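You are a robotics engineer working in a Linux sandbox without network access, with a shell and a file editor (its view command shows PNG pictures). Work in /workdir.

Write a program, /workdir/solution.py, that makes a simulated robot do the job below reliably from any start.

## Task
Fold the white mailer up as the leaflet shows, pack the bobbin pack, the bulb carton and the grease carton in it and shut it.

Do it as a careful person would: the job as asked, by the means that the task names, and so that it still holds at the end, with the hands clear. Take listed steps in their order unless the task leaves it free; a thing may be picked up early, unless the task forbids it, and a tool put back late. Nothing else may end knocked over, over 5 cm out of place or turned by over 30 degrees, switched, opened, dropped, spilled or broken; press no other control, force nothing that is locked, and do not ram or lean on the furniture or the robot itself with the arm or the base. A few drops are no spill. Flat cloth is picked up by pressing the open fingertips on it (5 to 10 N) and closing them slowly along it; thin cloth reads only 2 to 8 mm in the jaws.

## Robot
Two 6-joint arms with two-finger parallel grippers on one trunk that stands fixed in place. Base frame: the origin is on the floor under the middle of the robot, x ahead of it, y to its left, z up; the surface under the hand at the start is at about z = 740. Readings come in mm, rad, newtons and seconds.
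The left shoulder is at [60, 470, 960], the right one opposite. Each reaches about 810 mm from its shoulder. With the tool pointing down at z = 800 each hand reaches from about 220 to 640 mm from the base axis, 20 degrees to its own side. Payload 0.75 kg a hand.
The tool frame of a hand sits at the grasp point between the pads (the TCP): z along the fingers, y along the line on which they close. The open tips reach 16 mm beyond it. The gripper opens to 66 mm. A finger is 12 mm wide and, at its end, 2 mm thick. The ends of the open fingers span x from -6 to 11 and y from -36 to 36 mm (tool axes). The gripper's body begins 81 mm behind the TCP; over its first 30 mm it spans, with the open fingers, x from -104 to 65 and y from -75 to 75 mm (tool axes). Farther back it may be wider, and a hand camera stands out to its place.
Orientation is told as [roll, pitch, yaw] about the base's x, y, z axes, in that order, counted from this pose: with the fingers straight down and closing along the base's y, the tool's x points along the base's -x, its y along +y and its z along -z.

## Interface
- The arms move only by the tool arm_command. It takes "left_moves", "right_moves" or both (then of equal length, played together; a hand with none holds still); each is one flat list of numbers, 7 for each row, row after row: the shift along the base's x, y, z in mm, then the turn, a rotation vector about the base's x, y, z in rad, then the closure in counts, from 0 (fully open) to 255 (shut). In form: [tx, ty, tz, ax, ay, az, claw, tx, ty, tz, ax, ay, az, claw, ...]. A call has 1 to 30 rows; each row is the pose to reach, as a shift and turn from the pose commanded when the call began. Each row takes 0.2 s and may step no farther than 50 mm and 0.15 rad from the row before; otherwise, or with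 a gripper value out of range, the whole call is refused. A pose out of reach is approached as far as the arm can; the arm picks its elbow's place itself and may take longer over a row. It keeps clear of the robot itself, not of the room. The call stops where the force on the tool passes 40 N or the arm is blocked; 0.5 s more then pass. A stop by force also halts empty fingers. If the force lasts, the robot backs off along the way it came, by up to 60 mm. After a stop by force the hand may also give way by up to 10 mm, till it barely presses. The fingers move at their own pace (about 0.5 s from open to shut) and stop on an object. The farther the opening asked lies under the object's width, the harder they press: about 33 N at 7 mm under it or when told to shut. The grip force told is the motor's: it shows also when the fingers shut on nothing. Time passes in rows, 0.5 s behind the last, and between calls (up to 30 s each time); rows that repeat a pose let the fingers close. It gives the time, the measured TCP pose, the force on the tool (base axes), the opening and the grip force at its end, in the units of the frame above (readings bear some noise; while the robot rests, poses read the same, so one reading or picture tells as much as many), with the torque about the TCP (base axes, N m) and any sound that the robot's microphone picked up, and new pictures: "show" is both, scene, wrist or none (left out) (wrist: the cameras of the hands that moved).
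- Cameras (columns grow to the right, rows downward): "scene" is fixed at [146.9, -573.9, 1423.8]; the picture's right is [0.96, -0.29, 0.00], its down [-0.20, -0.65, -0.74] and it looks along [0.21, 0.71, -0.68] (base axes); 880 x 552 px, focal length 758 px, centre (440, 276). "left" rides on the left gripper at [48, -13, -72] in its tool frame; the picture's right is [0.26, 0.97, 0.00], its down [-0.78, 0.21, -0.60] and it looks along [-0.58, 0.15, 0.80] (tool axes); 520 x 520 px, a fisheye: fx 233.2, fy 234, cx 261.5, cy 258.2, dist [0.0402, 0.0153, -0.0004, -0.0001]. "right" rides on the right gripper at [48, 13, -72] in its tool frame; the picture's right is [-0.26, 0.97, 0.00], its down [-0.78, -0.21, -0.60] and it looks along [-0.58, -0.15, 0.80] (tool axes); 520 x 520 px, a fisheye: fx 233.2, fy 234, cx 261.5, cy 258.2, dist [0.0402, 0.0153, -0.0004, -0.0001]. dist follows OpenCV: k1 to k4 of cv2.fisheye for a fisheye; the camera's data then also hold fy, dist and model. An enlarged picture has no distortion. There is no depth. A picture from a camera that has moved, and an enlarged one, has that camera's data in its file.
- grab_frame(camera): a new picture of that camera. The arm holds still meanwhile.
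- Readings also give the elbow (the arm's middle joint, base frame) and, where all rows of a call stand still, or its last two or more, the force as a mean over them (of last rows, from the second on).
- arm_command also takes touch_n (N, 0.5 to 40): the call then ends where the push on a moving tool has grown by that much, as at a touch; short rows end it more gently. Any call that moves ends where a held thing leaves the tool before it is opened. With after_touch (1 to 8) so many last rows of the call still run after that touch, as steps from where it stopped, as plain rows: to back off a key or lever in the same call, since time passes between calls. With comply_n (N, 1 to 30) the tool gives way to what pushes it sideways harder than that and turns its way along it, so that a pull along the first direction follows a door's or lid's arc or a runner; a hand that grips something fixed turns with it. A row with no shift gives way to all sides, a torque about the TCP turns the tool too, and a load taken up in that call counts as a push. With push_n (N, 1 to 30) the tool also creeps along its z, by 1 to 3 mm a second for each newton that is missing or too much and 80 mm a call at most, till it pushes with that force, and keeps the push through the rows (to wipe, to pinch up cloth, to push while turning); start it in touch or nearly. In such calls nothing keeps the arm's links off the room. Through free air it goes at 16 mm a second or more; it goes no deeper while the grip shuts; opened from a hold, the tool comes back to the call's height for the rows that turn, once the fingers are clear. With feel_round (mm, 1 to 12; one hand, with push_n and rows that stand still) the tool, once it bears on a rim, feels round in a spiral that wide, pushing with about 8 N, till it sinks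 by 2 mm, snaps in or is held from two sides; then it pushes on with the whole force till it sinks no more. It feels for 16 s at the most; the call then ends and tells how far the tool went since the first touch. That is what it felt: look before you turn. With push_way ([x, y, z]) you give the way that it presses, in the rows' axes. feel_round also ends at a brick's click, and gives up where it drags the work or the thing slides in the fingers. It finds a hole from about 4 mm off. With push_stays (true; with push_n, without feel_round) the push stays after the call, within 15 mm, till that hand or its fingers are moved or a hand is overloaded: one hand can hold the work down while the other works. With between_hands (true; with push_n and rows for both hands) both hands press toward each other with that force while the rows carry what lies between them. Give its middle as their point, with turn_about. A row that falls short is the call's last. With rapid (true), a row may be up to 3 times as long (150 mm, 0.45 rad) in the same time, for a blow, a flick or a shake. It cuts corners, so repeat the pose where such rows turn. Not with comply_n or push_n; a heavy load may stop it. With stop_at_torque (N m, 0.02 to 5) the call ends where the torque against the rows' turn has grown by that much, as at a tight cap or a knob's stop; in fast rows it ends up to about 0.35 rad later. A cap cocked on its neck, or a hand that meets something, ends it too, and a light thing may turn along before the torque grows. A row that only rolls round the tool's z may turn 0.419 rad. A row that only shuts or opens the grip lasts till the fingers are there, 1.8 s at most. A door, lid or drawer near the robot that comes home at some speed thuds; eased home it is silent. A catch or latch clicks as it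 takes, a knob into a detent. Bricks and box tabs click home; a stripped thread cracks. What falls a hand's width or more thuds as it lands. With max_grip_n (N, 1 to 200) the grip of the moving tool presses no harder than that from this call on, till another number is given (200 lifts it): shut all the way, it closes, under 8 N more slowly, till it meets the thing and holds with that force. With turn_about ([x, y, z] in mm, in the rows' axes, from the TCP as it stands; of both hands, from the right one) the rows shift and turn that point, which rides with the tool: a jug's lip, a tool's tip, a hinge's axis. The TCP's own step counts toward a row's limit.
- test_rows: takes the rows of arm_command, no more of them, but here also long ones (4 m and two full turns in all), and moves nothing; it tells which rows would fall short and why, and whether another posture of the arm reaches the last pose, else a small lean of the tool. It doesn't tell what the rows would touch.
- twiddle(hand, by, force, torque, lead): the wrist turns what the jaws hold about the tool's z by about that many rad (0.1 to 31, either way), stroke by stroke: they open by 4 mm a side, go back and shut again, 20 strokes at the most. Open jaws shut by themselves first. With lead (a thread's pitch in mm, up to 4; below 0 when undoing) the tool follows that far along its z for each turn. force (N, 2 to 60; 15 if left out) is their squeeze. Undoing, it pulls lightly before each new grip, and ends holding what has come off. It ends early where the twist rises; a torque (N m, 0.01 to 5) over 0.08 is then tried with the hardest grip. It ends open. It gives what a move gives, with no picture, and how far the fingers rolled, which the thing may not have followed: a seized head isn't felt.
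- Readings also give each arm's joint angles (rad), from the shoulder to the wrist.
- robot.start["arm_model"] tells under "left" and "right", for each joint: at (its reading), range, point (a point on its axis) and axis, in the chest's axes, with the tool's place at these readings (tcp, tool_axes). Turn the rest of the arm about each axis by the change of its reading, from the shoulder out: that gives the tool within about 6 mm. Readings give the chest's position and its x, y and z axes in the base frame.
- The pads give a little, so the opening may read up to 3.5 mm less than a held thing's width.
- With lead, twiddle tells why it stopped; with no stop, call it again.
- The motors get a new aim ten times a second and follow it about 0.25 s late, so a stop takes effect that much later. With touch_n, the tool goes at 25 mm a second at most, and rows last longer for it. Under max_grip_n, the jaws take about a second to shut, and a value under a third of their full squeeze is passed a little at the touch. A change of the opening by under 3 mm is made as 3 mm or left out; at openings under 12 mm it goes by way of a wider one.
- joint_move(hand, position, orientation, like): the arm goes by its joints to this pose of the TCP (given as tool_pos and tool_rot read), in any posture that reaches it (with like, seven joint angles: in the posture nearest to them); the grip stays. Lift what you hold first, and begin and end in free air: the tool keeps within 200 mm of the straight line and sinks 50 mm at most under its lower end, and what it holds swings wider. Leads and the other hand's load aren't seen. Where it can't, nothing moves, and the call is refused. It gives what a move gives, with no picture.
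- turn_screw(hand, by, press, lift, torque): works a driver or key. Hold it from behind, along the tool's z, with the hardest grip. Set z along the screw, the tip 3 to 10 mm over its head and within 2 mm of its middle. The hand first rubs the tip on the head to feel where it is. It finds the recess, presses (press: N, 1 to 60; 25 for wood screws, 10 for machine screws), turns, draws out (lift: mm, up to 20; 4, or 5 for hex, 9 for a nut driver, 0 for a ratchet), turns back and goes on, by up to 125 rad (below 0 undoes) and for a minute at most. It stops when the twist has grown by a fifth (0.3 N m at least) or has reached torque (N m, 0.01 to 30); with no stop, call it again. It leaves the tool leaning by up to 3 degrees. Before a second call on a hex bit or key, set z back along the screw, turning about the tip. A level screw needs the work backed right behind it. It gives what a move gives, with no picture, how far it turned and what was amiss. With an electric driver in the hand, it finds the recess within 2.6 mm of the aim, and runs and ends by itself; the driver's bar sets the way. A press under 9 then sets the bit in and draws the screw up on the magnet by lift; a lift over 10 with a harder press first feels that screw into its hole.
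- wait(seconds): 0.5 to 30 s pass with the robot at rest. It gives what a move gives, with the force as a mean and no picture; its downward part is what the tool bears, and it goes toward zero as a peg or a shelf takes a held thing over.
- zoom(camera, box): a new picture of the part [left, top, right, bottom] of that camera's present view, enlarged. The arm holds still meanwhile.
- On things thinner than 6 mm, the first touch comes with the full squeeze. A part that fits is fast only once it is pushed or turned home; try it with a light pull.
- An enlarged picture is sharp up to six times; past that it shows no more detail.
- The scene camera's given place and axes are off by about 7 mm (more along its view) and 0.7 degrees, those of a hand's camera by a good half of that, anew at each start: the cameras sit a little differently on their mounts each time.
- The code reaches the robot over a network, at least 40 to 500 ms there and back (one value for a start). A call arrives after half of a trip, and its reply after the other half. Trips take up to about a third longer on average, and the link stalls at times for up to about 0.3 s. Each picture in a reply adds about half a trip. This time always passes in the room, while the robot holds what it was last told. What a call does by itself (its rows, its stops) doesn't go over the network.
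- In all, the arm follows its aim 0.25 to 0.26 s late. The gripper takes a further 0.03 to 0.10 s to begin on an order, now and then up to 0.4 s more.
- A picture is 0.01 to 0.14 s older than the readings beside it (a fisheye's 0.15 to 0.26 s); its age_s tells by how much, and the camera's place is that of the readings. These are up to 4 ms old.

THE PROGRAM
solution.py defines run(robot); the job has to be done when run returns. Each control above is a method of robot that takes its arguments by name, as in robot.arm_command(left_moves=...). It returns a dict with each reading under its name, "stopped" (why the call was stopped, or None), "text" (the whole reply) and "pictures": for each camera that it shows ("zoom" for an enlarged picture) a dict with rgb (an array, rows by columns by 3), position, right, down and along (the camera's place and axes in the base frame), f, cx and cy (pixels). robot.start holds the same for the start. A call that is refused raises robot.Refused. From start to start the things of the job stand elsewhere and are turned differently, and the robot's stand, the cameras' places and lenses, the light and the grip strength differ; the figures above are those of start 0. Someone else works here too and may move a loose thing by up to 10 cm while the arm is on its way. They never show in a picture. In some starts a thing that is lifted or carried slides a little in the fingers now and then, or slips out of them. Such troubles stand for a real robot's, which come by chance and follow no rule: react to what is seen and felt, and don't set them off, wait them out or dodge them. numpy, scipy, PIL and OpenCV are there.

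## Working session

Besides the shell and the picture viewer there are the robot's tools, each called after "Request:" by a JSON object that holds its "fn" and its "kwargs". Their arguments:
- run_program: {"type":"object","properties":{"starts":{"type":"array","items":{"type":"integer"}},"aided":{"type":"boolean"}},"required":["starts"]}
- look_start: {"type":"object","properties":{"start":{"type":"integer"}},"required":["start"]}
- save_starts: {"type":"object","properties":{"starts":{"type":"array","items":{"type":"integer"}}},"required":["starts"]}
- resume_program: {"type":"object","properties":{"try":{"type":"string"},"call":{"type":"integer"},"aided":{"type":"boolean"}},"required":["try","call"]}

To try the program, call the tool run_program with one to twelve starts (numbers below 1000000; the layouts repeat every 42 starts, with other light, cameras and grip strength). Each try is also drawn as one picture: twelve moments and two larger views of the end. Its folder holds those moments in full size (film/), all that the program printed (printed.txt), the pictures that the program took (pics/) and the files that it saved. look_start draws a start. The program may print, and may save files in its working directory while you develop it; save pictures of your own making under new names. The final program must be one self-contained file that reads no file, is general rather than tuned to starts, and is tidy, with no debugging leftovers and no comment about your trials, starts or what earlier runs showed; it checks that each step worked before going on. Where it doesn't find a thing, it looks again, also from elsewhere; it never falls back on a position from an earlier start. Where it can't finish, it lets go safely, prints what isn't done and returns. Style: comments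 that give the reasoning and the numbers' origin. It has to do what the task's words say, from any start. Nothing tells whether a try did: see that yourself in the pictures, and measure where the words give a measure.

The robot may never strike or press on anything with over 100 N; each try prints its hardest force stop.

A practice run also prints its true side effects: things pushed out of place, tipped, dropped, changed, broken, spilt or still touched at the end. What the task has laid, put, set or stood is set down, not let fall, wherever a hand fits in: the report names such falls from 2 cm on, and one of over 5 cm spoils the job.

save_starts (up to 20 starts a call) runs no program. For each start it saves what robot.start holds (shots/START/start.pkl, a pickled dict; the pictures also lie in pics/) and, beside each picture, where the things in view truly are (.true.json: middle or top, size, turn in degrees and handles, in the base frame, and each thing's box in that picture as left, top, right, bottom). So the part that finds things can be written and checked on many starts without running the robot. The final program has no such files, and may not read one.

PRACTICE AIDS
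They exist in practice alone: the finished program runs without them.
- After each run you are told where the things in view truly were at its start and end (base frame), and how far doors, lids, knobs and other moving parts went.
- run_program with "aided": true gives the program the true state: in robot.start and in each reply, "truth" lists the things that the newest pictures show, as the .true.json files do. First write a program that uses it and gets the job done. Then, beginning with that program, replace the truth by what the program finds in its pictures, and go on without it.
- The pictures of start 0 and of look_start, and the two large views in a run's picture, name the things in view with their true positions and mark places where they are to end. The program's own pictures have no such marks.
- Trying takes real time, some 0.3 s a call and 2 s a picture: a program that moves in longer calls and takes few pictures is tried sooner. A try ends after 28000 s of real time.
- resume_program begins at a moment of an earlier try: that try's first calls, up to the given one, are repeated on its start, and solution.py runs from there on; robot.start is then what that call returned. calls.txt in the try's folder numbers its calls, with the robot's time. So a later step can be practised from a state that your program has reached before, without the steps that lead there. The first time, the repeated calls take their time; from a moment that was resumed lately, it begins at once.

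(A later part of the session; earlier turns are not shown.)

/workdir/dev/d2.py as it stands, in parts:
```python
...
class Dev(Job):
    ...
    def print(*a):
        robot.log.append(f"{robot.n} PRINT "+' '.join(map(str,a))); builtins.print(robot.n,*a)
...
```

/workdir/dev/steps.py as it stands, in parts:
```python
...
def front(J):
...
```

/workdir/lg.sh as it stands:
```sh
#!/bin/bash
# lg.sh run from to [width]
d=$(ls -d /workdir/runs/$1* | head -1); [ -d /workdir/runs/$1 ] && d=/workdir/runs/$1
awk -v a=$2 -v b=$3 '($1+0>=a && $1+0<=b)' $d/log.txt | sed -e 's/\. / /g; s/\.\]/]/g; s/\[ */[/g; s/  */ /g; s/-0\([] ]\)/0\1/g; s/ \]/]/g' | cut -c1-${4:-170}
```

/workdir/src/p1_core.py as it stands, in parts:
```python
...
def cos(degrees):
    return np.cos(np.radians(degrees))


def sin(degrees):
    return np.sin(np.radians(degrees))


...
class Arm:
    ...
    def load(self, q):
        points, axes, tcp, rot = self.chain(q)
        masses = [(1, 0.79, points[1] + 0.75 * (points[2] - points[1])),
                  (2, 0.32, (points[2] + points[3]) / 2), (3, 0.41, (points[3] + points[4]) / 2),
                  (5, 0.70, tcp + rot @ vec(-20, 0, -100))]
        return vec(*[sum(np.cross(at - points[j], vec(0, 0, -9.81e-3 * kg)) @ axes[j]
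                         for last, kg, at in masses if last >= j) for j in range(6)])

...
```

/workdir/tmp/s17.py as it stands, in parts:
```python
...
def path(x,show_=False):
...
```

```bash
cd /workdir && f(){ ./lg.sh $1 $2 $3 250 | sed -e 's/feL[0-9]* beL[0-9]* oL[0-9]* tL[0-9]* iL[0-9]* //; s/feR[0-9]* beR[0-9]* oR[0-9]* tR[0-9]* iR[0-9]* //' | grep -v '^[0-9]* SEE.*XXX' | cut -c1-160; echo; }; f 093_start7 560 581; f 093_start0 568 590;  f 093_start1 660 705
```

```text
561 tuck r[-12.2 -21.2 127.5] g40 F[-15 14 0] [2 -1 0] t0 front90 back91 lid45 flap44 wL90 wR92
562 tuck r[-11.6 -37.7 105.8] g40 F[-14 12 0] [2 -1 0] t0 front90 back91 lid57 flap44 wL90 wR92
563 tuck l[-13.7 59.2 42.4] g0 F[5 9 -5] r[-14.6 -41.8 101.3] g38 F[-11 6 0] [-1 1 -1] t0 front90 back91 lid59 flap61 wL90 wR92
564 tuck l[-13.2 60.1 43.9] g0 F[-3 -2 0] r[-14.5 -33.3 98.6] g32 F[-11 3 0] [0 2 0] t0 front90 back91 lid57 flap96 wL90 wR92
565 tuck l[-13.7 59.9 42.8] g0 F[4 10 -2] r[-12.8 -26.6 98.6] g28 F[-9 0 3] [0 1 0] t0 front90 back91 lid56 flap123 wL90 wR92
566 tuck l[-14 59.2 41.6] g0 F[3 10 -1] r[-10.3 -27.9 91.1] g27 F[-2 -2 7] [0 0 1] t0 front90 back91 lid57 flap124 wL90 wR92
567 tuck l[-11.5 58.4 44.1] g0 F[-4 -1 3] r[-8.6 -30.3 83] g28 F[-2 -1 4] [-1 -2 2] t0 front90 back91 lid62 flap126 wL90 wR92
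568 tuck l[-12.7 56.2 36.7] g0 F[-4 -2 4] r[-9.4 -34.8 70.5] g28 F[-1 -2 6] [-3 -1 2] t0 front90 back91 lid70 flap126 wL90 wR92
569 tuck l[-11.1 59.5 43.4] g0 F[-1 -3 -5] r[-11.5 -42.1 77.4] g37 F[2 -1 -2] [-6 1 2] t0 front90 back91 lid67 flap103 wL90 wR92
570 tuck l[-68.1 75.1 54.1] g0 F[7 10 -7] [-6 1 2] t0 front90 back91 lid67 flap103 wL90 wR92
571 tuck r[-10.6 -47.9 88] g46 F[10 -8 2] [-8 0 2] t0 front90 back91 lid68 flap103 wL90 wR92
572 shut r[-10.2 -50.9 77.2] g46 F[-2 2 4] [-8 0 2] t0 front90 back91 lid77 flap100 wL90 wR92
573 shut r[-10 -52.3 69.5] g46 F[-3 3 5] [-8 0 2] t0 front90 back91 lid83 flap96 wL90 wR92
574 shut r[-9.9 -52.4 63.2] g46 F[-2 2 6] [-8 0 2] t0 front89 back91 lid88 flap91 wL90 wR92
575 shut r[-9.4 -53.1 59.3] g46 F[-3 3 6] [-8 -1 2] t0 front89 back91 lid91 flap88 wL90 wR92
576 shut r[-9.1 -52.6 58.5] g46 F[-8 8 10] [-8 -1 2] t0 front89 back91 lid91 flap88 wL90 wR92
577 shut r[-9 -52.7 58.5] g46 F[-6 4 10] [-8 -1 2] t0 front89 back91 lid91 flap88 wL90 wR92
579 shut r[-10 -54 110.1] g46 F[0 -1 -5] [-9 -2 2] t0 front89 back91 lid91 flap88 wL90 wR92
579 SEE shut err [0.5 -0.3 -0.4] feL84/90 feR81/90 tR90/81 iR90/98

568 tuck r[7.1 -7.4 173] g40 F[16 -13 -3] [-2 -2 1] t0 front90 back91 lid31 flap44 wL94 wR93
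569 tuck r[-10.5 -7.6 148.9] g40 F[16 -13 0] [-2 -2 1] t0 front90 back91 lid31 flap44 wL94 wR93
569 SEE tuck err [-1.9 2.2 -0.4] flap39/44 beL85/90 tL90/81 iL89/98 wL88/94 feR82/90 tR90/81 iR90/98
571 tuck r[-13.6 -18.6 127.2] g40 F[-17 13 1] [2 -1 -1] t0 front90 back91 lid44 flap47 wL94 wR93
572 tuck r[-12.1 -36.5 106.6] g40 F[-14 11 0] [2 -1 0] t0 front90 back91 lid55 flap46 wL94 wR93
573 tuck l[-13.8 60.3 43.8] g0 F[2 4 -4] r[-16.3 -39.3 99.9] g37 F[-11 5 0] [1 1 -2] t0 front90 back91 lid59 flap62 wL94 wR93
574 tuck l[-13.6 60.6 43.9] g0 F[5 12 -5] r[-14.6 -34.3 98.7] g32 F[-11 1 0] [2 1 -1] t0 front90 back91 lid57 flap88 wL94 wR93
575 tuck l[-13.8 60.3 42.8] g0 F[2 8 -4] r[-11.4 -27.4 97.6] g27 F[-3 -2 3] [2 -1 1] t0 front90 back91 lid56 flap117 wL94 wR93
576 tuck l[-13.6 60 43.2] g0 F[3 12 -4] r[-11.3 -26 92.5] g27 F[-2 -3 6] [2 -1 1] t0 front90 back91 lid57 flap123 wL94 wR93
577 tuck l[-13 57.8 42.1] g0 F[6 14 -4] r[-9.1 -30.2 82.6] g27 F[-2 -2 5] [0 -3 2] t0 front90 back91 lid62 flap125 wL94 wR93
578 tuck l[-8.4 57.7 45.4] g0 F[0 6 -2] r[-8.9 -34.4 70.9] g28 F[0 -2 6] [0 -3 2] t0 front90 back91 lid70 flap122 wL94 wR93
579 tuck l[-11.4 58 44.5] g0 F[-7 -11 4] r[-12.1 -39 77.3] g35 F[0 -1 -3] [-4 0 2] t0 front90 back91 lid67 flap104 wL94 wR92
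580 tuck l[-68.7 76 54] g0 F[7 12 -7] [-4 0 2] t0 front90 back91 lid67 flap104 wL94 wR92
581 tuck r[-11.6 -45.6 86.4] g45 F[11 -7 2] [-6 -1 2] t0 front90 back91 lid69 flap103 wL94 wR92
582 shut r[-11.6 -45.8 84.8] g44 F[-5 6 13] [-6 -1 2] t0 front90 back91 lid70 flap103 wL94 wR92
583 shut r[-13.1 -46.1 84.5] g46 F[3 1 18] [-5 1 2] t0 front90 back91 lid70 flap102 wL94 wR93
584 shut r[-13.8 -45.2 84] g46 F[1 3 23] [-5 1 2] t0 front90 back91 lid71 flap102 wL94 wR93
585 shut r[-14 -44.9 83.9] g46 F[3 0 24] [-5 1 2] t0 front90 back91 lid71 flap102 wL94 wR93
586 shut r[-14.1 -44.6 83.7] g46 F[1 2 26] [-5 1 2] t0 front90 back90 lid71 flap101 wL94 wR94
587 shut r[-14 -44.2 83.7] g46 F[2 1 29] [-5 1 2] t0 front90 back90 lid72 flap101 wL94 wR94
589 shut r[-10.2 -51.7 110.8] g47 F[-1 1 -6] [-9 -2 2] t0 front90 back90 lid70 flap101 wL94 wR93
589 SEE shut err [-2.3 -2.9 -0.1] flap90/101 beL85/90 tL90/81 iL89/98 wL88/94 feR82/90 tR90/81 iR90/98

660 tuck r[8.8 -5.5 170.2] g40 F[-1 0 3] [-6 -2 1] t0 front90 back91 lid31 flap44 wL90 wR94
661 tuck r[-12.4 -4.3 148.7] g40 F[14 -11 -2] [-6 -2 1] t0 front90 back91 lid31 flap44 wL90 wR94
661 SEE tuck err [-0.6 4.1 -0.1] feL85/90 beL85/90 tL90/81 iL89/99 feR84/90
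663 tuck r[-11.5 -19.5 125.8] g40 F[-13 12 -1] [1 -3 -1] t0 front90 back91 lid46 flap46 wL90 wR94
664 tuck r[-12.5 -38 103.3] g40 F[-12 10 0] [2 -3 -1] t0 front90 back91 lid57 flap46 wL90 wR94
665 tuck l[-13.3 61.5 47.5] g0 F[-2 0 -3] r[-14 -40.8 98.9] g38 F[-10 4 -1] [0 -2 -1] t0 front90 back91 lid60 flap59 wL90 wR94
666 tuck l[-14.1 62.1 41.2] g0 F[1 8 1] r[-13.4 -33.6 96.7] g33 F[-10 2 0] [0 -2 -1] t0 front90 back91 lid58 flap93 wL90 wR94
667 tuck l[-13.6 61.7 44.4] g0 F[7 16 -6] r[-12.8 -27.1 98.7] g28 F[-8 0 1] [0 -2 0] t0 front90 back91 lid55 flap117 wL90 wR94
668 tuck l[-13.4 60.9 43.1] g0 F[6 15 -6] r[-11.8 -29.1 93.7] g28 F[-2 -3 6] [0 -3 1] t0 front90 back91 lid59 flap118 wL90 wR94
669 tuck l[-10.9 56.1 42] g0 F[5 13 -6] r[-7.5 -28.1 82.6] g28 F[1 -3 6] [-4 -5 3] t0 front90 back91 lid60 flap132 wL90 wR94
670 tuck l[-8.3 55.3 44.7] g0 F[-5 -3 3] r[-7.1 -32.2 71.2] g28 F[-1 0 5] [-5 -5 3] t0 front90 back91 lid68 flap130 wL90 wR94
671 tuck l[-8 60.2 49.4] g0 F[-1 -2 2] r[-11.8 -40.1 76.5] g35 F[0 0 -4] [-8 -1 3] t0 front90 back91 lid66 flap108 wL90 wR94
672 tuck l[-67.3 75.8 56.2] g0 F[7 10 -6] [-8 -1 3] t0 front90 back91 lid66 flap108 wL90 wR94
673 tuck r[-11.3 -46.7 85.5] g44 F[10 -8 3] [-9 -2 2] t0 front90 back91 lid69 flap103 wL90 wR94
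674 shut r[-11.4 -47.7 84.5] g46 F[-4 5 13] [-9 -2 2] t0 front90 back91 lid70 flap103 wL90 wR93
675 shut r[-11.6 -47.4 84.1] g46 F[0 2 19] [-9 -2 2] t0 front90 back91 lid70 flap103 wL90 wR93
676 shut r[-12.9 -46.4 83.8] g46 F[4 -1 25] [-9 -1 2] t0 front90 back91 lid71 flap102 wL90 wR94
677 shut r[-13.1 -46 83.6] g45 F[1 2 27] [-9 -1 2] t0 front90 back90 lid71 flap102 wL90 wR94
678 shut r[-13.3 -45.7 83.4] g45 F[5 0 27] [-9 -1 2] t0 front90 back90 lid72 flap101 wL90 wR94
679 shut r[-13.2 -45.5 83.4] g46 F[11 -6 28] [-9 -1 2] t0 front90 back90 lid72 flap101 wL90 wR94
681 shut r[-10.4 -52.2 108.8] g47 F[0 1 -5] [-12 -3 3] t0 front90 back90 lid69 flap102 wL90 wR94
681 SEE shut err [0.2 -1.8 -0.1] flap90/102 feL85/90 beL84/90 tL90/81 iL89/98 feR84/90
683 PRINT Trying again: the lid panel stands at 69 degrees only.
684 get_clear l[-107.9 124.2 89.8] g0 F[0 -1 -5] [0 2 0] t0 front90 back90 lid69 flap102 wL90 wR94
685 get_clear r[-3.8 -28.4 169.1] g66 F[-1 0 -5] [0 2 0] t0 front90 back90 lid69 flap102 wL90 wR94
686 lookout l[-200.1 34.3 225.5] g0 F[6 8 0] [0 2 0] t0 front90 back90 lid69 flap102 wL90 wR94
687 lookout l[-252.8 -22.6 310.7] g0 F[6 5 4] [0 2 0] t0 front90 back90 lid69 flap102 wL90 wR94
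688 lookout r[95.6 -71.9 300.3] g5 F[-10 7 4] [0 2 0] t0 front90 back90 lid69 flap102 wL90 wR94
689 lookout r[101.6 -76.4 310.3] g0 F[-10 6 3] [0 2 0] t0 front90 back90 lid69 flap102 wL90 wR94
685 SEE review err [1.2 0.5 0] feL84/90 beL84/90 tL90/81 iL89/98 feR84/90
692 shut r[-0.8 -50 136.9] g42 F[10 -9 0] [-1 -1 0] t0 front90 back90 lid69 flap102 wL90 wR94
693 shut r[-10.8 -47.4 116.9] g45 F[10 -10 0] [-1 -1 0] t0 front90 back90 lid69 flap102 wL90 wR94
693 SEE shut err [0 4.5 0.1] feL84/90 beL84/90 tL90/81 iL89/98 feR84/90
695 shut r[-9.7 -49.1 88.6] g46 F[-1 2 17] [1 -3 0] t0 front90 back90 lid72 flap101 wL90 wR94
696 shut r[-12 -48.4 88.3] g45 F[2 1 21] [2 -1 0] t0 front90 back90 lid72 flap101 wL90 wR94
697 shut r[-15.4 -46.7 88] g45 F[0 3 27] [2 2 0] t0 front90 back90 lid72 flap101 wL90 wR95
698 shut r[-15.4 -46.5 87.8] g45 F[0 2 30] [2 2 0] t0 front90 back90 lid72 flap101 wL90 wR95
699 shut r[-15.4 -46.2 87.6] g45 F[-1 3 31] [2 3 0] t0 front90 back90 lid72 flap100 wL90 wR96
700 shut r[-15.3 -46.3 87.6] g45 F[0 2 31] [2 3 0] t0 front90 back90 lid73 flap100 wL90 wR96
702 shut r[-10 -53.1 110.6] g47 F[-3 2 -4] [-1 -1 0] t0 front90 back90 lid70 flap102 wL90 wR94
702 SEE shut err [0 0.4 0.6] lid100/70 flap90/102 feL85/90 beL84/90 tL90/81 iL89/98 feR84/90
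705 withdraw l[-363 30.2 190.2] g66 F[2 1 4] [0 0 -1] t0 front90 back90 lid70 flap102 wL90 wR94
```

```bash
cd /workdir && for s in 0 2 4 1 7; do echo == $s; grep FIND runs/093_start$s/log.txt | tail -5 | sed 's/  */ /g'; done; ./lg.sh 093_start0 430 487 250 | sed -e 's/front[0-9]* back[0-9]* //; s/feL[0-9]* beL[0-9]* oL[0-9]* tL[0-9]* iL[0-9]* //; s/feR[0-9]* beR[0-9]* oR[0-9]* tR[0-9]* iR[0-9]*//' | cut -c1-120
```

```text
== 0
55 FIND grease carton [ 457.4 -224.5 86.2] err [ 2.4 -2.5] local [218.6 298. 10. ]
55 FIND bulb carton [ 469.7 -136.2 53.8] err [ 2.7 -1.2] local [137. 265.6 13. ]
451 FIND bobbin pack [367.8 60.9 123.8] err [ 3.8 -1.1] local [-1. 0.1 11. ]
468 FIND bulb carton [391. 24.8 125.2] err [2. 0.8] local [42. -0.2 16. ]
487 FIND grease carton [344.1 100.4 126.9] err [3.1 0.4] local [-50.6 0.7 13. ]
== 2
85 FIND grease carton [ 364.6 -210.8 33.8] err [2.6 0.2] local [329. 14.1 10. ]
85 FIND bulb carton [554.1 -62.4 3. ] err [-1.9 1.6] local [207.4 225. 13. ]
460 FIND bobbin pack [369.5 62.4 123.7] err [-0.5 -0.6] local [ 0.5 6.2 11. ]
498 FIND bulb carton [393.1 22.5 128.2] err [-1.9 1.5] local [48.4 3.3 16. ]
519 FIND grease carton [343.3 103.5 124.4] err [-1.7 1.5] local [-43.5 6.9 13. ]
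== 4
54 FIND grease carton [533.3 81.8 56.7] err [0.3 0.8] local [121.1 235.8 10. ]
54 FIND bulb carton [409.1 -69.4 151.3] err [0.1 0.6] local [304.7 169.1 13. ]
532 FIND bobbin pack [370.2 59.8 124.4] err [ 0.2 -1.2] local [ 1.2 4.9 11. ]
548 FIND bulb carton [397.9 24.1 125. ] err [-0.1 -1.9] local [45.2 7.9 16. ]
565 FIND grease carton [355.7 108.6 125.5] err [11.7 7.6] local [-45.4 6.1 13. ]
== 1
52 FIND bulb carton [ 549.2 -114. 39.6] err [ 3.2 -4. ] local [305.9 141.8 13. ]
465 FIND bobbin pack [364.6 60.5 124.1] err [ 4.6 -2.5] local [-2.6 -0.3 11. ]
473 FIND bulb carton [ 536.7 -121.2 40.8] err [ 3.7 -5.2] local [242.8 41.3 13. ]
510 FIND bulb carton [389.4 23.8 122.8] err [ 4.4 -4.2] local [40.4 0.3 16. ]
528 FIND grease carton [337.3 105.5 123.3] err [ 4.3 -1.5] local [-56.6 0.6 13. ]
== 7
57 FIND grease carton [ 492.1 -256.9 112.8] err [ 4.1 -4.9] local [325.1 255.5 10. ]
57 FIND bulb carton [ 399.2 -215.3 150.7] err [ 5.2 -2.3] local [298.8 157.2 13. ]
432 FIND bobbin pack [374.6 66.2 124.2] err [ 5.6 -3.8] local [-6.6 5.2 11. ]
452 FIND bulb carton [398.1 25.3 123.5] err [ 5.1 -5.7] local [38.1 2.9 16. ]
470 FIND grease carton [341.4 99.5 124.7] err [ 5.4 -2.5] local [-55.2 -5.5 13. ]
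430 let_go r[57.8 -54.5 75.6] g30 F[-3 10 -5] [2 2 0] t0 
430 == 10 packing the bobbin pack
431 pack r[29.3 -25.1 133.5] g48 F[4 -12 -1] [2 2 0] t0 
432 pack r[-0.1 2.7 175.7] g63 F[0 1 4] [2 2 0] t0 
433 pack r[2.4 3.7 90.5] g63 F[-1 1 3] [2 2 0] t0 
433 SEE pack err [0.7 1.2 -0.3] beL84/90 tL90/81 iL89/98 wL8/0 feR82/90 tR90/81 iR90/98
435 pick r[68.1 -50.9 82.1] g63 F[-5 12 -3] [-1 -1 0] t0 
436 pick r[134.9 -106.8 73.2] g63 F[-2 10 -4] [-1 -1 0] t0 
437 pick r[175.5 -138.6 66.1] g63 F[-1 6 -5] [-1 -1 0] t0 
439 pick r[174 -139.5 26.9] g63 F[-1 1 3] [-1 -1 0] t0 
440 pick r[175.8 -136.8 26.5] g63 F[1 -7 2] [-1 -1 0] t0 
441 pick r[174.8 -139 26] g63 F[-1 2 1] [-1 -1 0] t0 
442 pick r[173.7 -140.4 7.5] g63 F[0 1 4] [-1 -1 0] t0 
443 pick r[172.5 -135.5 7.5] g46 F[1 -6 3] [-1 -1 0] t0 
444 pick r[174.7 -141.7 18.1] g46 F[-1 8 -6] [-1 -1 0] t0 
445 put r[114.1 -89.3 54.7] g46 F[3 -9 1] [-1 -1 0] t0 
446 put r[51.4 -38.8 91.3] g46 F[5 -9 0] [-1 -1 0] t0 
447 put r[0.2 3.8 80.8] g46 F[0 1 3] [-1 -1 0] t0 
448 put r[0.6 4.4 29.1] g46 F[0 2 4] [-1 -1 0] t0 
449 put r[2 3.8 11.7] g46 F[-2 2 2] [-1 -1 0] t0 
450 put r[-0.2 3.9 82.2] g54 F[-1 1 -5] [-1 -1 0] t0 
451 FIND bobbin pack [367.8 60.9 123.8] err [3.8 -1.1] local [-1 0.1 11]
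451 == 11 packing the bulb carton
452 pack r[36.8 4.3 100.8] g64 F[8 -14 0] [-1 -1 0] t0 
452 SEE pack err [2.1 -0.9 -0.5] beL84/90 tL89/81 iL89/98 wL7/0 feR82/90 tR90/81 iR90/98
454 pick r[220 -22.1 71.6] g64 F[0 3 3] [-2 1 0] t0 
456 pick r[220.7 -22 35.8] g53 F[0 1 3] [-2 1 0] t0 
457 pick r[221.5 -23.3 12.3] g53 F[-1 2 3] [-2 1 0] t0 
458 pick r[222.7 -21.5 11.9] g25 F[3 -10 4] [-2 1 0] t0 
459 pick r[221 -23.3 23.7] g25 F[-3 14 -5] [-2 1 0] t0 
460 put r[31.3 -5.4 118.5] g25 F[-1 1 3] [-2 1 0] t0 
461 put r[35.6 3.5 90] g25 F[-1 2 3] [-2 1 0] t0 
462 put r[41.6 4.3 35.7] g25 F[-1 1 4] [-2 1 0] t0 
463 put r[45.3 3.8 35.6] g25 F[-6 9 -5] [-2 1 0] t0 
464 put r[41.8 5 39.4] g25 F[-9 15 -4] [-2 1 0] t0 
465 put r[42.6 3.8 38.2] g25 F[8 -13 1] [-2 1 0] t0 
466 put r[44.9 3 18] g25 F[1 -3 3] [-2 1 0] t0 
467 put r[34.5 3.7 90.4] g32 F[0 0 -4] [-3 4 1] t0 
468 FIND bulb carton [391 24.8 125.2] err [2 0.8] local [42 -0.2 16]
468 == 12 packing the grease carton
469 pack r[-33.6 4.3 97.2] g66 F[7 -12 0] [-3 4 1] t0 
469 SEE pack err [6.5 -5.1 -0.8] beL84/90 tL89/81 iL89/98 wL7/0 feR82/90 tR90/81 iR90/98
471 pick r[284.2 -87.2 66.9] g66 F[0 9 -3] [-6 5 1] t0 
473 pick r[282.9 -87.9 31] g54 F[-1 1 3] [-6 5 1] t0 
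474 pick r[282 -86.9 28.7] g54 F[0 -5 3] [-6 5 1] t0 
475 pick r[283.2 -87.9 9.3] g54 F[1 -7 4] [-6 5 1] t0 
476 pick r[281.1 -85.2 9.2] g27 F[1 -5 2] [-6 5 1] t0 
477 pick r[283 -88.7 19.2] g27 F[-1 8 -6] [-6 5 1] t0 
478 put r[-16.3 -19.5 159.5] g27 F[6 -12 0] [-6 5 1] t0 
479 put r[-36.1 4.4 87.9] g27 F[7 -12 0] [-6 5 1] t0 
480 put r[-40.2 1.8 32.7] g27 F[4 -7 4] [-6 5 1] t0 
481 put r[-44.1 4.7 36.2] g27 F[6 -13 2] [-6 5 1] t0 
482 put r[-42.4 5.7 35.7] g27 F[-3 4 1] [-6 5 1] t0 
483 put r[-41 2.8 33.1] g27 F[-7 15 -4] [-6 5 1] t0 
484 put r[-40.1 4.4 34.5] g27 F[8 -13 2] [-6 5 1] t0 
485 put r[-48.7 3.9 16.9] g27 F[7 -12 3] [-4 1 1] t0 
486 put r[-30.5 4.1 86.3] g34 F[-7 15 -3] [-4 1 1] t0 
487 FIND grease carton [344.1 100.4 126.9] err [3.1 0.4] local [-50.6 0.7 13]
487 == 13 the lid's right wing
```

```bash
cd /workdir && ls runs/093_start1 runs/093_start1/film; ls runs/093_start1/pics | tail -30 | tr '\n' ' '
```

```text
runs/093_start1:
1.pkl
10.pkl
11.pkl
12.pkl
13.pkl
14.pkl
15.pkl
16.pkl
17.pkl
2.pkl
3.pkl
4.pkl
5.pkl
6.pkl
7.pkl
8.pkl
9.pkl
calls.txt
film
film.png
log.txt
pics
printed.txt
sees.pkl
solution.py

runs/093_start1/film:
00_0s.png
01_67s.png
02_139s.png
03_223s.png
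04_323s.png
05_462s.png
06_727s.png
07_1011s.png
08_1253s.png
09_1476s.png
10_1816s.png
11_2019s.png
672_left.json 672_left.png 681_left.json 681_left.png 685_right.json 685_right.png 704_left.json 704_left.png 705_right.json 705_right.png 713_left.json 713_left.png 714_right.json 714_right.png 719_right.json 719_right.png 740_left.json 740_left.png 741_right.json 741_right.png 748_left.json 748_left.png 749_right.json 749_right.png 752_right.json 752_right.png 761_left.json 761_left.png 762_right.json 762_right.png 
```

```bash
cd /workdir && ls runs/093_start1/pics | tr '\n' ' ' | tail -c 1500; python3 - <<'E'
from PIL import Image
import glob
d='runs/093_start1/pics/'
fs=sorted(glob.glob(d+'*.png'))[-24:]
W=Image.new('RGB',(6*330,4*330))
from PIL import ImageDraw
for i,f in enumerate(fs):
    im=Image.open(f).resize((330,330)); ImageDraw.Draw(im).text((5,5),f.split('/')[-1],fill=(255,0,0)); W.paste(im,(i%6*330,i//6*330))
W.save('tmp/m.png')
E
```

```text
_right.json 376_right.png 385_left.json 385_left.png 386_right.json 386_right.png 392_left.json 392_left.png 393_right.json 393_right.png 395_left.json 395_left.png 396_right.json 396_right.png 402_left.json 402_left.png 403_right.json 403_right.png 408_left.json 408_left.png 421_right.json 421_right.png 428_right.json 428_right.png 457_right.json 457_right.png 469_left.json 469_left.png 476_left.json 476_left.png 500_right.json 500_right.png 503_right.json 503_right.png 516_right.json 516_right.png 519_right.json 519_right.png 524_right.json 524_right.png 528_right.json 528_right.png 545_right.json 545_right.png 548_right.json 548_right.png 563_right.json 563_right.png 565_right.json 565_right.png 568_right.json 568_right.png 581_right.json 581_right.png 585_right.json 585_right.png 596_left.json 596_left.png 604_right.json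 604_right.png 613_right.json 613_right.png 623_left.json 623_left.png 624_right.json 624_right.png 628_right.json 628_right.png 641_left.json 641_left.png 651_right.json 651_right.png 661_right.json 661_right.png 665_right.json 665_right.png 672_left.json 672_left.png 681_left.json 681_left.png 685_right.json 685_right.png 704_left.json 704_left.png 705_right.json 705_right.png 713_left.json 713_left.png 714_right.json 714_right.png 719_right.json 719_right.png 740_left.json 740_left.png 741_right.json 741_right.png 748_left.json 748_left.png 749_right.json 749_right.png 752_right.json 752_right.png 761_left.json 761_left.png 762_right.json 762_right.png 
```

View /workdir/tmp/m.png

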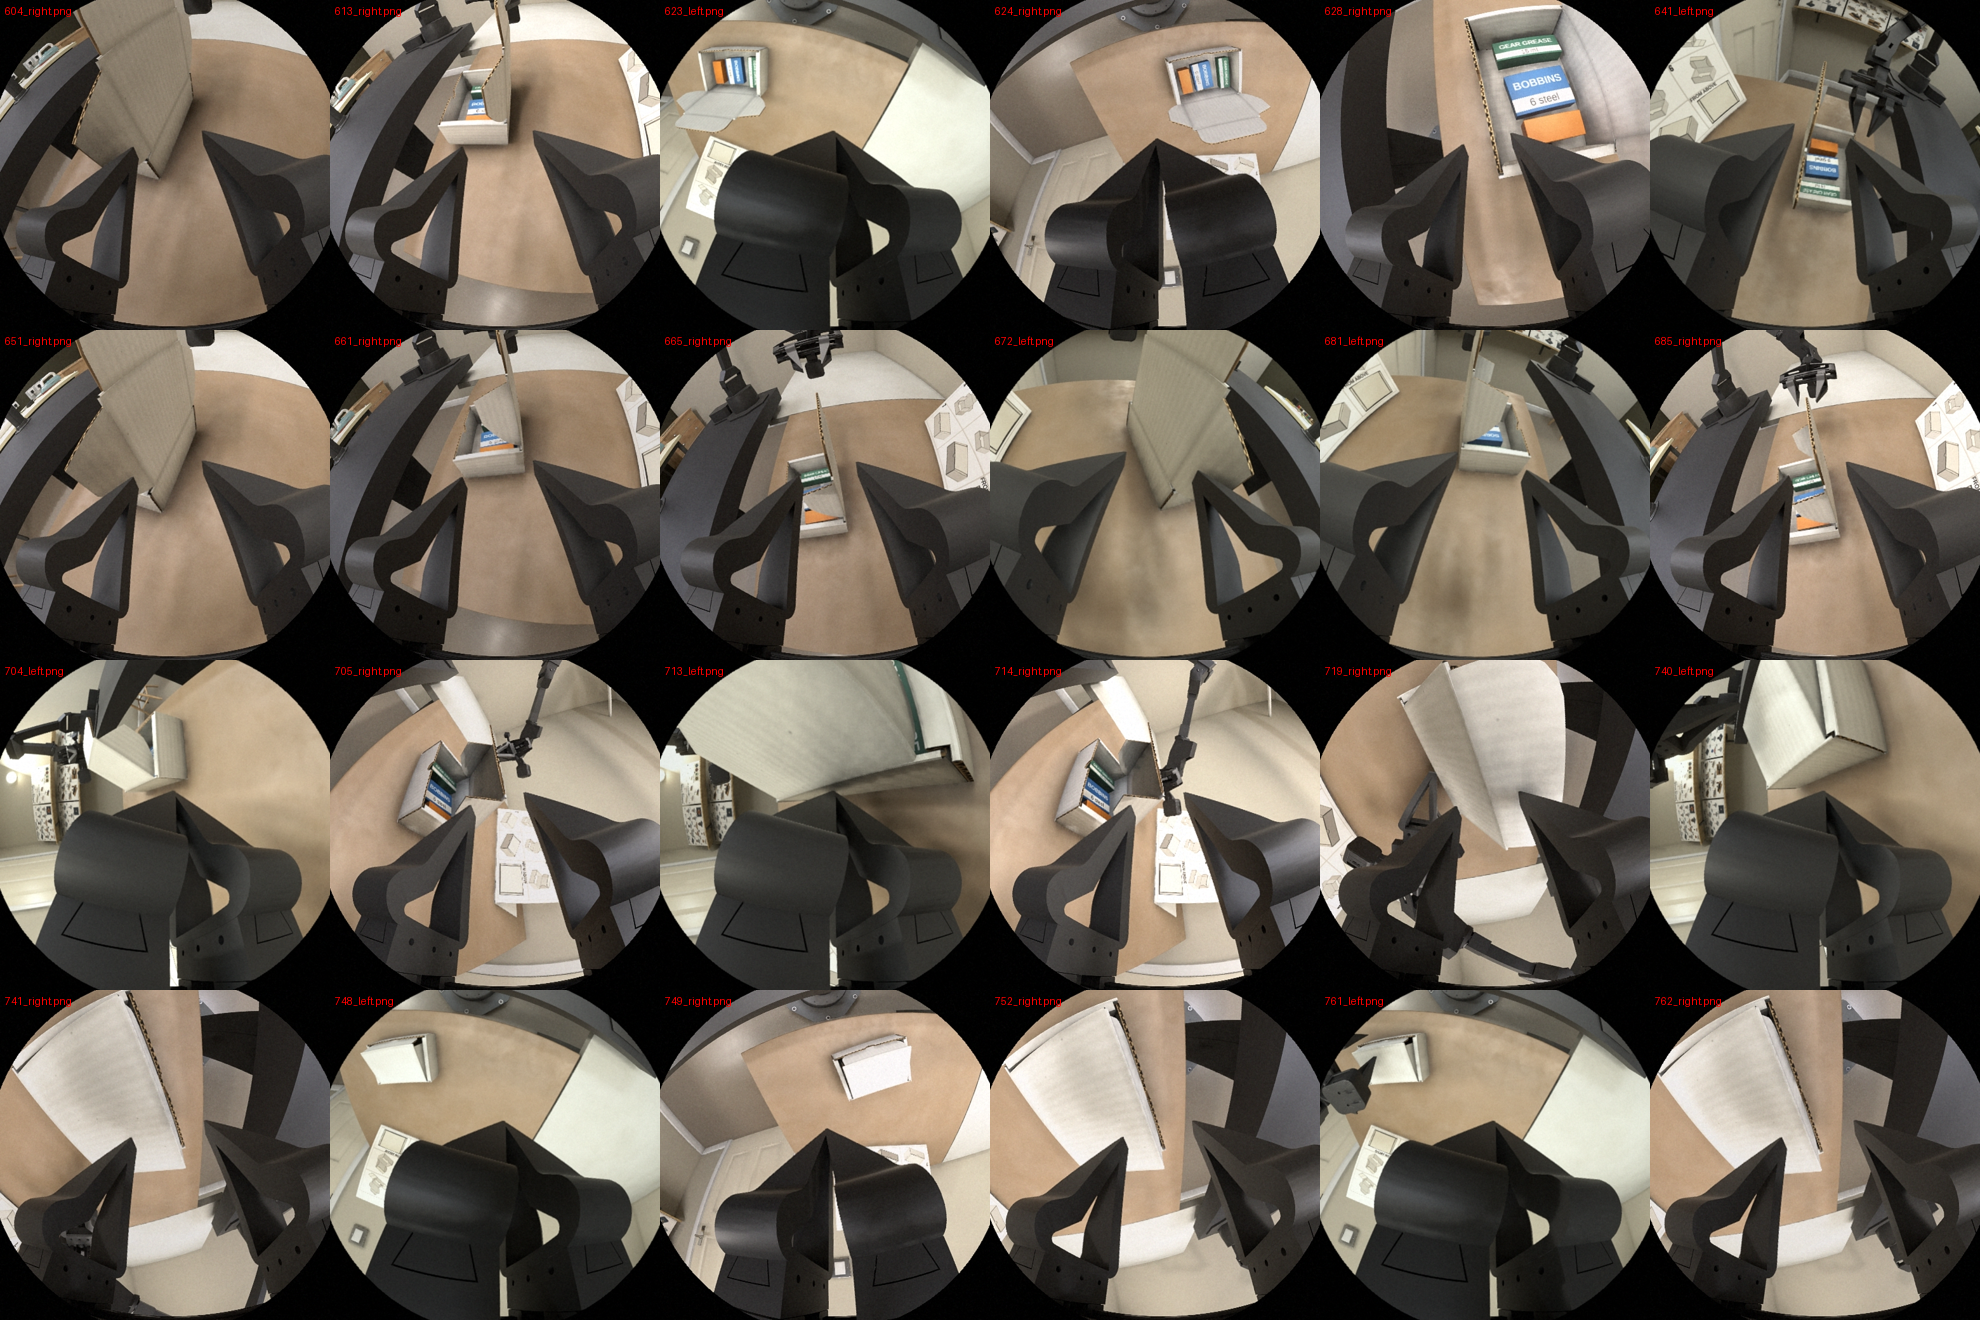

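```bash
cd /workdir && python3 - <<'E'
from PIL import Image
d='runs/093_start1/pics/'
W=Image.new('RGB',(1500,1000))
for i,(f,b) in enumerate([('624_right',(250,50,410,210)),('623_left',(40,50,200,210)),('628_right',(200,0,500,300)),('714_right',(100,100,320,320)),('749_right',(260,30,420,190)),('752_right',(0,0,340,340))]):
    W.paste(Image.open(d+f+'.png').crop(b).resize((500,500),Image.LANCZOS),(i%3*500,i//3*500))
W.save('tmp/m.png')
E
python3 - <<'E'
import pickle,numpy as np,sys
sys.path.insert(0,'/workdir')
for s in (0,1,2,4,7):
  for k in (13,14,16,17):
    try: d=pickle.load(open(f'/workdir/runs/093_start{s}/{k}.pkl','rb'))
    except Exception as e: print(e); continue
    T=d['truth']; m=T['white mailer']; a=np.radians(m['yaw']); R=np.array([[np.cos(a),np.sin(a)],[-np.sin(a),np.cos(a)]])
    print(s,k,[(n[:4],np.round(R@(np.array(t['centre'][:2])-m['centre'][:2])).tolist(),t['centre'][2],(t['yaw']-m['yaw']+90)%180-90) for n,t in T.items() if 'carton' in n or 'bobbin' in n])
E
```

```text
0 13 [('bobb', [7.0, 5.0], 751.0, 0.0), ('bulb', [51.0, 3.0], 756.0, 0.0), ('grea', [-44.0, 7.0], 753.0, 2.0)]
0 14 [('bobb', [6.0, 7.0], 751.0, 1.0), ('bulb', [50.0, 3.0], 756.0, 0.0), ('grea', [-45.0, 8.0], 753.0, 2.0)]
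0 16 [('bobb', [6.0, 4.0], 751.0, 1.0), ('bulb', [50.0, 2.0], 756.0, 0.0), ('grea', [-45.0, 6.0], 753.0, 2.0)]
0 17 [('bobb', [7.0, 6.0], 751.0, 1.0), ('bulb', [54.0, 6.0], 756.0, 3.0), ('grea', [-50.0, 9.0], 753.0, -1.0)]
1 13 [('bobb', [3.0, 4.0], 751.0, 3.0), ('bulb', [49.0, 5.0], 756.0, -74.0), ('grea', [-53.0, 7.0], 753.0, 1.0)]
1 14 [('bobb', [5.0, 7.0], 751.0, 4.0), ('bulb', [51.0, 9.0], 756.0, -77.0), ('grea', [-52.0, 9.0], 753.0, 1.0)]
1 16 [('bobb', [5.0, 6.0], 751.0, 5.0), ('bulb', [51.0, 8.0], 756.0, -64.0), ('grea', [-53.0, 8.0], 753.0, 2.0)]
1 17 [('bobb', [5.0, 7.0], 751.0, 5.0), ('bulb', [51.0, 12.0], 756.0, -58.0), ('grea', [-60.0, 11.0], 753.0, 0.0)]
2 13 [('bobb', [3.0, 6.0], 751.0, 0.0), ('bulb', [49.0, 2.0], 756.0, -1.0), ('grea', [-48.0, 6.0], 753.0, 0.0)]
2 14 [('bobb', [3.0, 7.0], 751.0, 1.0), ('bulb', [49.0, 3.0], 756.0, 0.0), ('grea', [-49.0, 6.0], 753.0, 0.0)]
2 16 [('bobb', [4.0, 5.0], 751.0, 1.0), ('bulb', [50.0, 1.0], 756.0, 0.0), ('grea', [-49.0, 6.0], 753.0, 0.0)]
[Errno 2] No such file or directory: '/workdir/runs/093_start2/17.pkl'
4 13 [('bobb', [5.0, 7.0], 751.0, 1.0), ('bulb', [47.0, 8.0], 756.0, 1.0), ('grea', [-47.0, 7.0], 753.0, 1.0)]
4 14 [('bobb', [6.0, 8.0], 751.0, 1.0), ('bulb', [50.0, 5.0], 756.0, -1.0), ('grea', [-46.0, 10.0], 753.0, 1.0)]
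4 16 [('bobb', [6.0, 8.0], 751.0, 0.0), ('bulb', [50.0, 4.0], 756.0, -1.0), ('grea', [-46.0, 8.0], 753.0, 0.0)]
4 17 [('bobb', [6.0, 16.0], 751.0, -1.0), ('bulb', [56.0, 6.0], 756.0, 1.0), ('grea', [-52.0, 10.0], 753.0, -2.0)]
7 13 [('bobb', [3.0, 8.0], 751.0, 1.0), ('bulb', [49.0, 4.0], 756.0, -1.0), ('grea', [-48.0, -0.0], 753.0, 1.0)]
7 14 [('bobb', [3.0, 9.0], 751.0, 2.0), ('bulb', [49.0, 7.0], 756.0, 0.0), ('grea', [-48.0, 1.0], 753.0, 2.0)]
7 16 [('bobb', [2.0, 6.0], 751.0, 2.0), ('bulb', [49.0, 4.0], 756.0, -1.0), ('grea', [-48.0, -1.0], 753.0, 2.0)]
7 17 [('bobb', [1.0, 8.0], 751.0, 1.0), ('bulb', [52.0, 6.0], 756.0, 1.0), ('grea', [-53.0, 2.0], 753.0, -1.0)]
```

View /workdir/tmp/m.png

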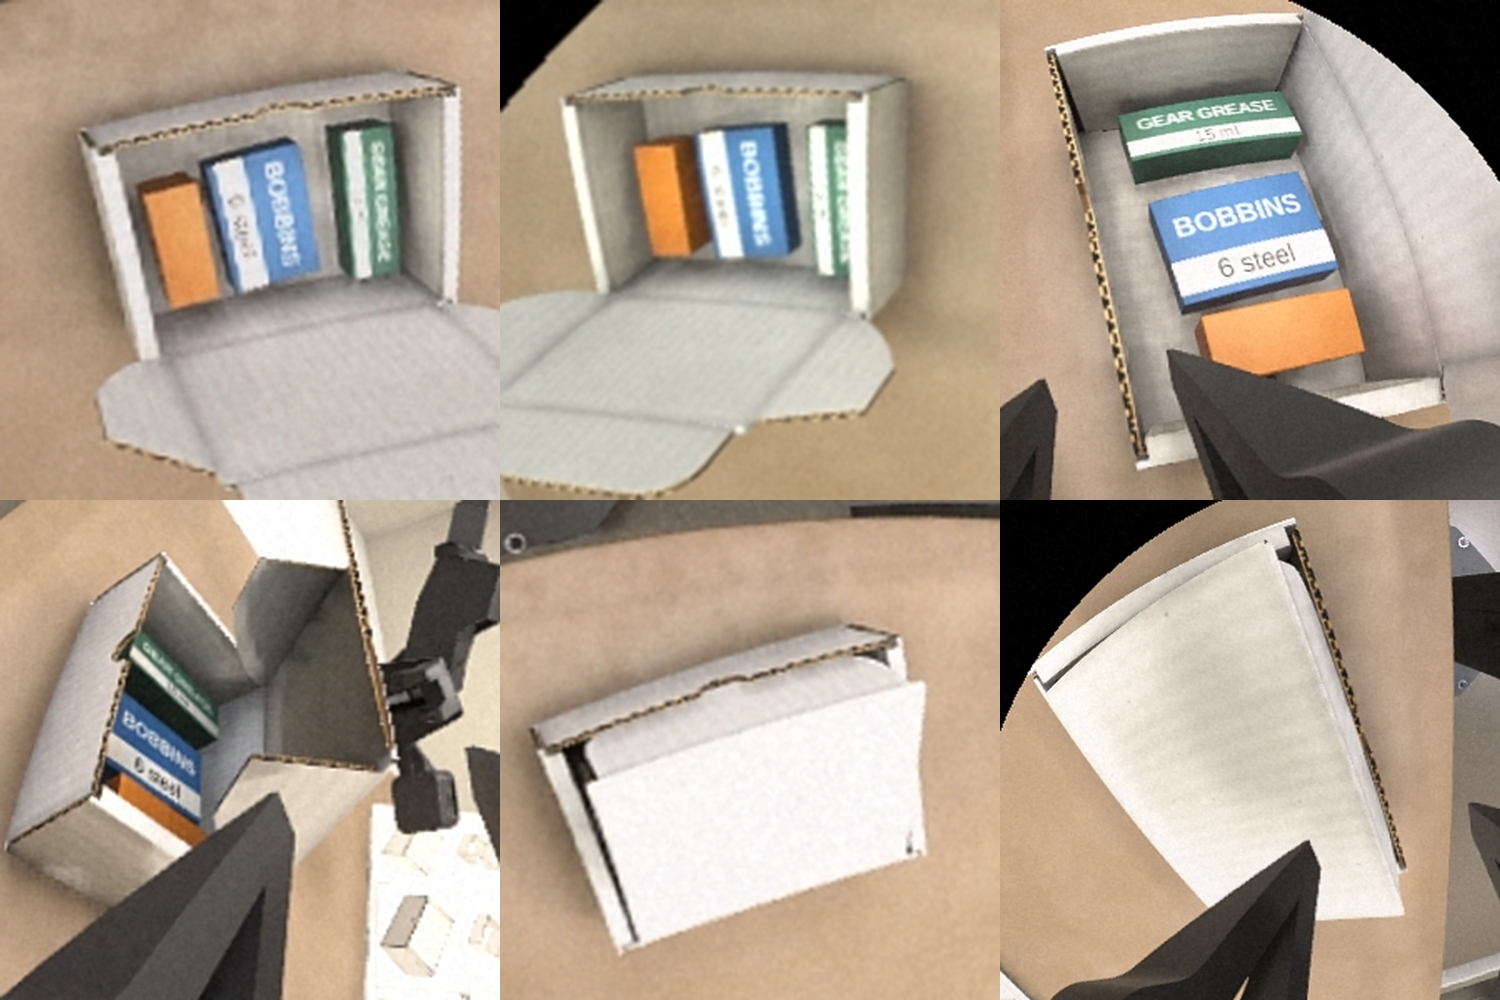

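```bash
cd /workdir && cat > lf.sh <<'E'
#!/bin/bash
# like lg.sh, without the finished side walls
./lg.sh $1 $2 $3 300 | sed -E -e 's/ (fe|be|o|t|i)[LR][0-9]+(\/[0-9]+)?//g; s/ front(89|90|91)//; s/ back(90|91) / /; s/ t0 / /' | cut -c1-${4:-160}
E
chmod +x lf.sh; ./lf.sh 093_start1 466 510; ./lf.sh 093_start1 540 560
```

```text
466 haul r[166.9 29.9 127.5] g60 F[0 -4 2] [-1 -1 -1] back89
467 haul r[250.6 56 72.3] g64 F[-1 2 4] [-1 -1 -1] back89
469 haul r[254.3 58.5 29.2] g0 F[0 -3 9] [-1 -1 -1] back89
470 haul r[155.7 -56.9 36.2] g0 F[1 1 -5] [-1 -1 -1] back89
471 haul r[155.6 -55.8 71.5] g0 F[0 0 -6] [-1 -1 -1] back89
472 haul r[155.5 -52.6 74.6] g66 F[-2 5 -4] [-1 -1 -1] back89
473 FIND bulb carton [536.7 -121.2 40.8] err [3.7 -5.2] local [242.8 41.3 13]
474 pick r[210.7 0.5 70.9] g66 F[2 -12 2] [-1 -1 -1] back89
475 pick r[249 40.6 72.2] g66 F[2 -19 1] [-1 -1 -1] back89
477 pick r[251.2 39.1 31.8] g52 F[0 -6 2] [-1 -1 -1] back89
478 pick r[250.4 43.6 36] g52 F[0 1 -5] [-1 -1 -1] back89
479 pick r[249.7 40.8 37.1] g52 F[1 4 -1] [-1 -1 -1] back89
480 pick r[248.8 41.7 36] g52 F[3 -18 2] [-1 -1 -1] back89
481 pick r[249 43.3 14.2] g52 F[0 2 2] [-1 -1 -1] back89
482 pick r[250 37.2 8] g25 F[-1 -5 3] [-1 -1 -1] back89
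483 pick r[250 43.7 26.3] g25 F[-1 5 -6] [-1 -1 -1] back89
484 put r[237.6 -47.4 42.4] g25 F[-3 14 -4] [-1 -1 -1] back89
485 put r[228.1 -147.6 50.3] g25 F[-1 10 -4] [-1 -1 -1] back89
486 put r[226.7 -168.5 51.2] g25 F[-2 10 -4] [-1 -1 -1] back89
487 put r[227.5 -168 30.7] g25 F[1 -8 3] [-1 -1 -1] back89
488 put r[226.2 -166.2 29.2] g25 F[-1 6 -3] [-1 -1 -1] back89
489 put r[226.1 -166.9 13.3] g25 F[1 1 3] [-1 -1 -1] back89
490 put r[225.2 -164.8 54.1] g32 F[0 0 -6] [-1 -1 -1] back89
491 pack r[13.7 -20.1 171.6] g65 F[10 -12 -2] [-1 -1 -1] back89
492 pack r[36.8 5.6 98.6] g65 F[-2 2 2] [-1 -1 -1] back89
492 SEE pack err [1.2 1.8 0]
494 pick r[122.5 -92.5 123.3] g65 F[-4 11 -2] [-1 -2 0] back89
495 pick r[228.4 -164.7 71.3] g65 F[-1 10 -4] [-1 -2 0] back89
497 pick r[228.8 -165.4 34.9] g52 F[0 -2 3] [-1 -2 0] back89
498 pick r[229.2 -161.2 35.9] g52 F[1 -9 3] [-1 -2 0] back89
499 pick r[228.2 -164.7 32.9] g52 F[-2 8 -3] [-1 -2 0] back89
500 pick r[228.8 -161.6 36.1] g52 F[-1 0 -4] [-1 -2 0] back89
501 pick r[229.6 -165.2 34.3] g52 F[0 10 -4] [-1 -2 0] back89
502 pick r[227.3 -160.6 13.3] g52 F[1 -7 3] [-1 -2 0] back89
503 pick r[229.2 -166.3 10.9] g25 F[-2 6 5] [-1 -2 0] back89
504 pick r[228.4 -164.1 24.4] g25 F[-1 0 -6] [-1 -2 0] back89
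505 put r[110.8 -84.3 100.7] g25 F[5 -10 2] [-1 -2 0] back89
506 put r[37.5 4.8 89.4] g25 F[0 1 3] [-1 -2 0] back89
507 put r[41.7 3.6 37.3] g25 F[-2 1 2] [-1 -2 0] back89
508 put r[45.7 3.8 19.2] g25 F[-2 1 3] [-1 -2 0] back89
509 put r[34.9 5.6 90.4] g32 F[0 0 -5] [-2 1 -1] back89
510 FIND bulb carton [389.4 23.8 122.8] err [4.4 -4.2] local [40.4 0.3 16]
510 == 12 packing the grease carton
540 take_flap l[-136.8 44.2 206.9] g42 F[-3 -6 1] [-4 -3 0] back90
541 take_flap l[-97.5 55.8 209.1] g36 F[-5 -7 2] [-4 -3 0] back90
541 SEE take_flap err [0.5 -3.1 0.4]
543 take_flap l[-41.4 53.6 186.3] g36 F[-6 -6 3] [-1 3 0] back90
544 take_flap l[-41.4 54.4 187.6] g36 F[-3 -4 1] [-1 3 0] back90
545 take_flap l[-42 54.6 186.7] g36 F[1 1 -3] [-1 3 0] back90
546 take_flap l[-43 55.1 186.5] g2 F[-2 -3 5] [-1 4 0] back90
547 fold_wing r[110.9 53.2 186.1] g42 F[4 -9 1] [-1 4 0] back90
548 fold_wing r[133.5 88.7 122.7] g45 F[-1 2 3] [-1 3 0] back90
549 fold_wing r[80.4 92.5 104.9] g45 F[6 -14 3] [-1 3 0] back90
549 SEE fold_wing err [-0.9 4.7 -0.1]
551 fold_wing r[88.4 74.9 107.3] g47 F[-6 14 -6] [-1 -4 -1] wR6
552 fold_wing r[91.6 61.5 107.3] g47 F[-4 13 -6] [-7 -1 -5] wR11
553 fold_wing r[93 55.2 107.5] g42 F[1 13 -6] [-9 2 -7] lid-2 wR15
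554 fold_wing r[79.5 54.7 107.9] g45 F[3 11 -5] [-11 4 -7] lid-3 wR48
555 fold_wing r[72.5 59.3 105.8] g34 F[6 13 -6] [-14 11 -6] t2 lid-6 flap5 wR42
556 fold_wing r[62.5 64.3 105.6] g18 F[17 -6 6] [-17 15 -4] t10 flap8 wR34
558 fold_wing r[178.8 44.2 137.4] g46 F[-3 8 -4] [-27 -5 -2] t8 flap8 wR25
558 SEE fold_wing err [22.1 6 0.4] flap1/8 wR2/25
560 leave_flap l[-42.7 52.1 185.8] g2 F[7 7 0] [-10 3 0] t1 flap2 wR25
```

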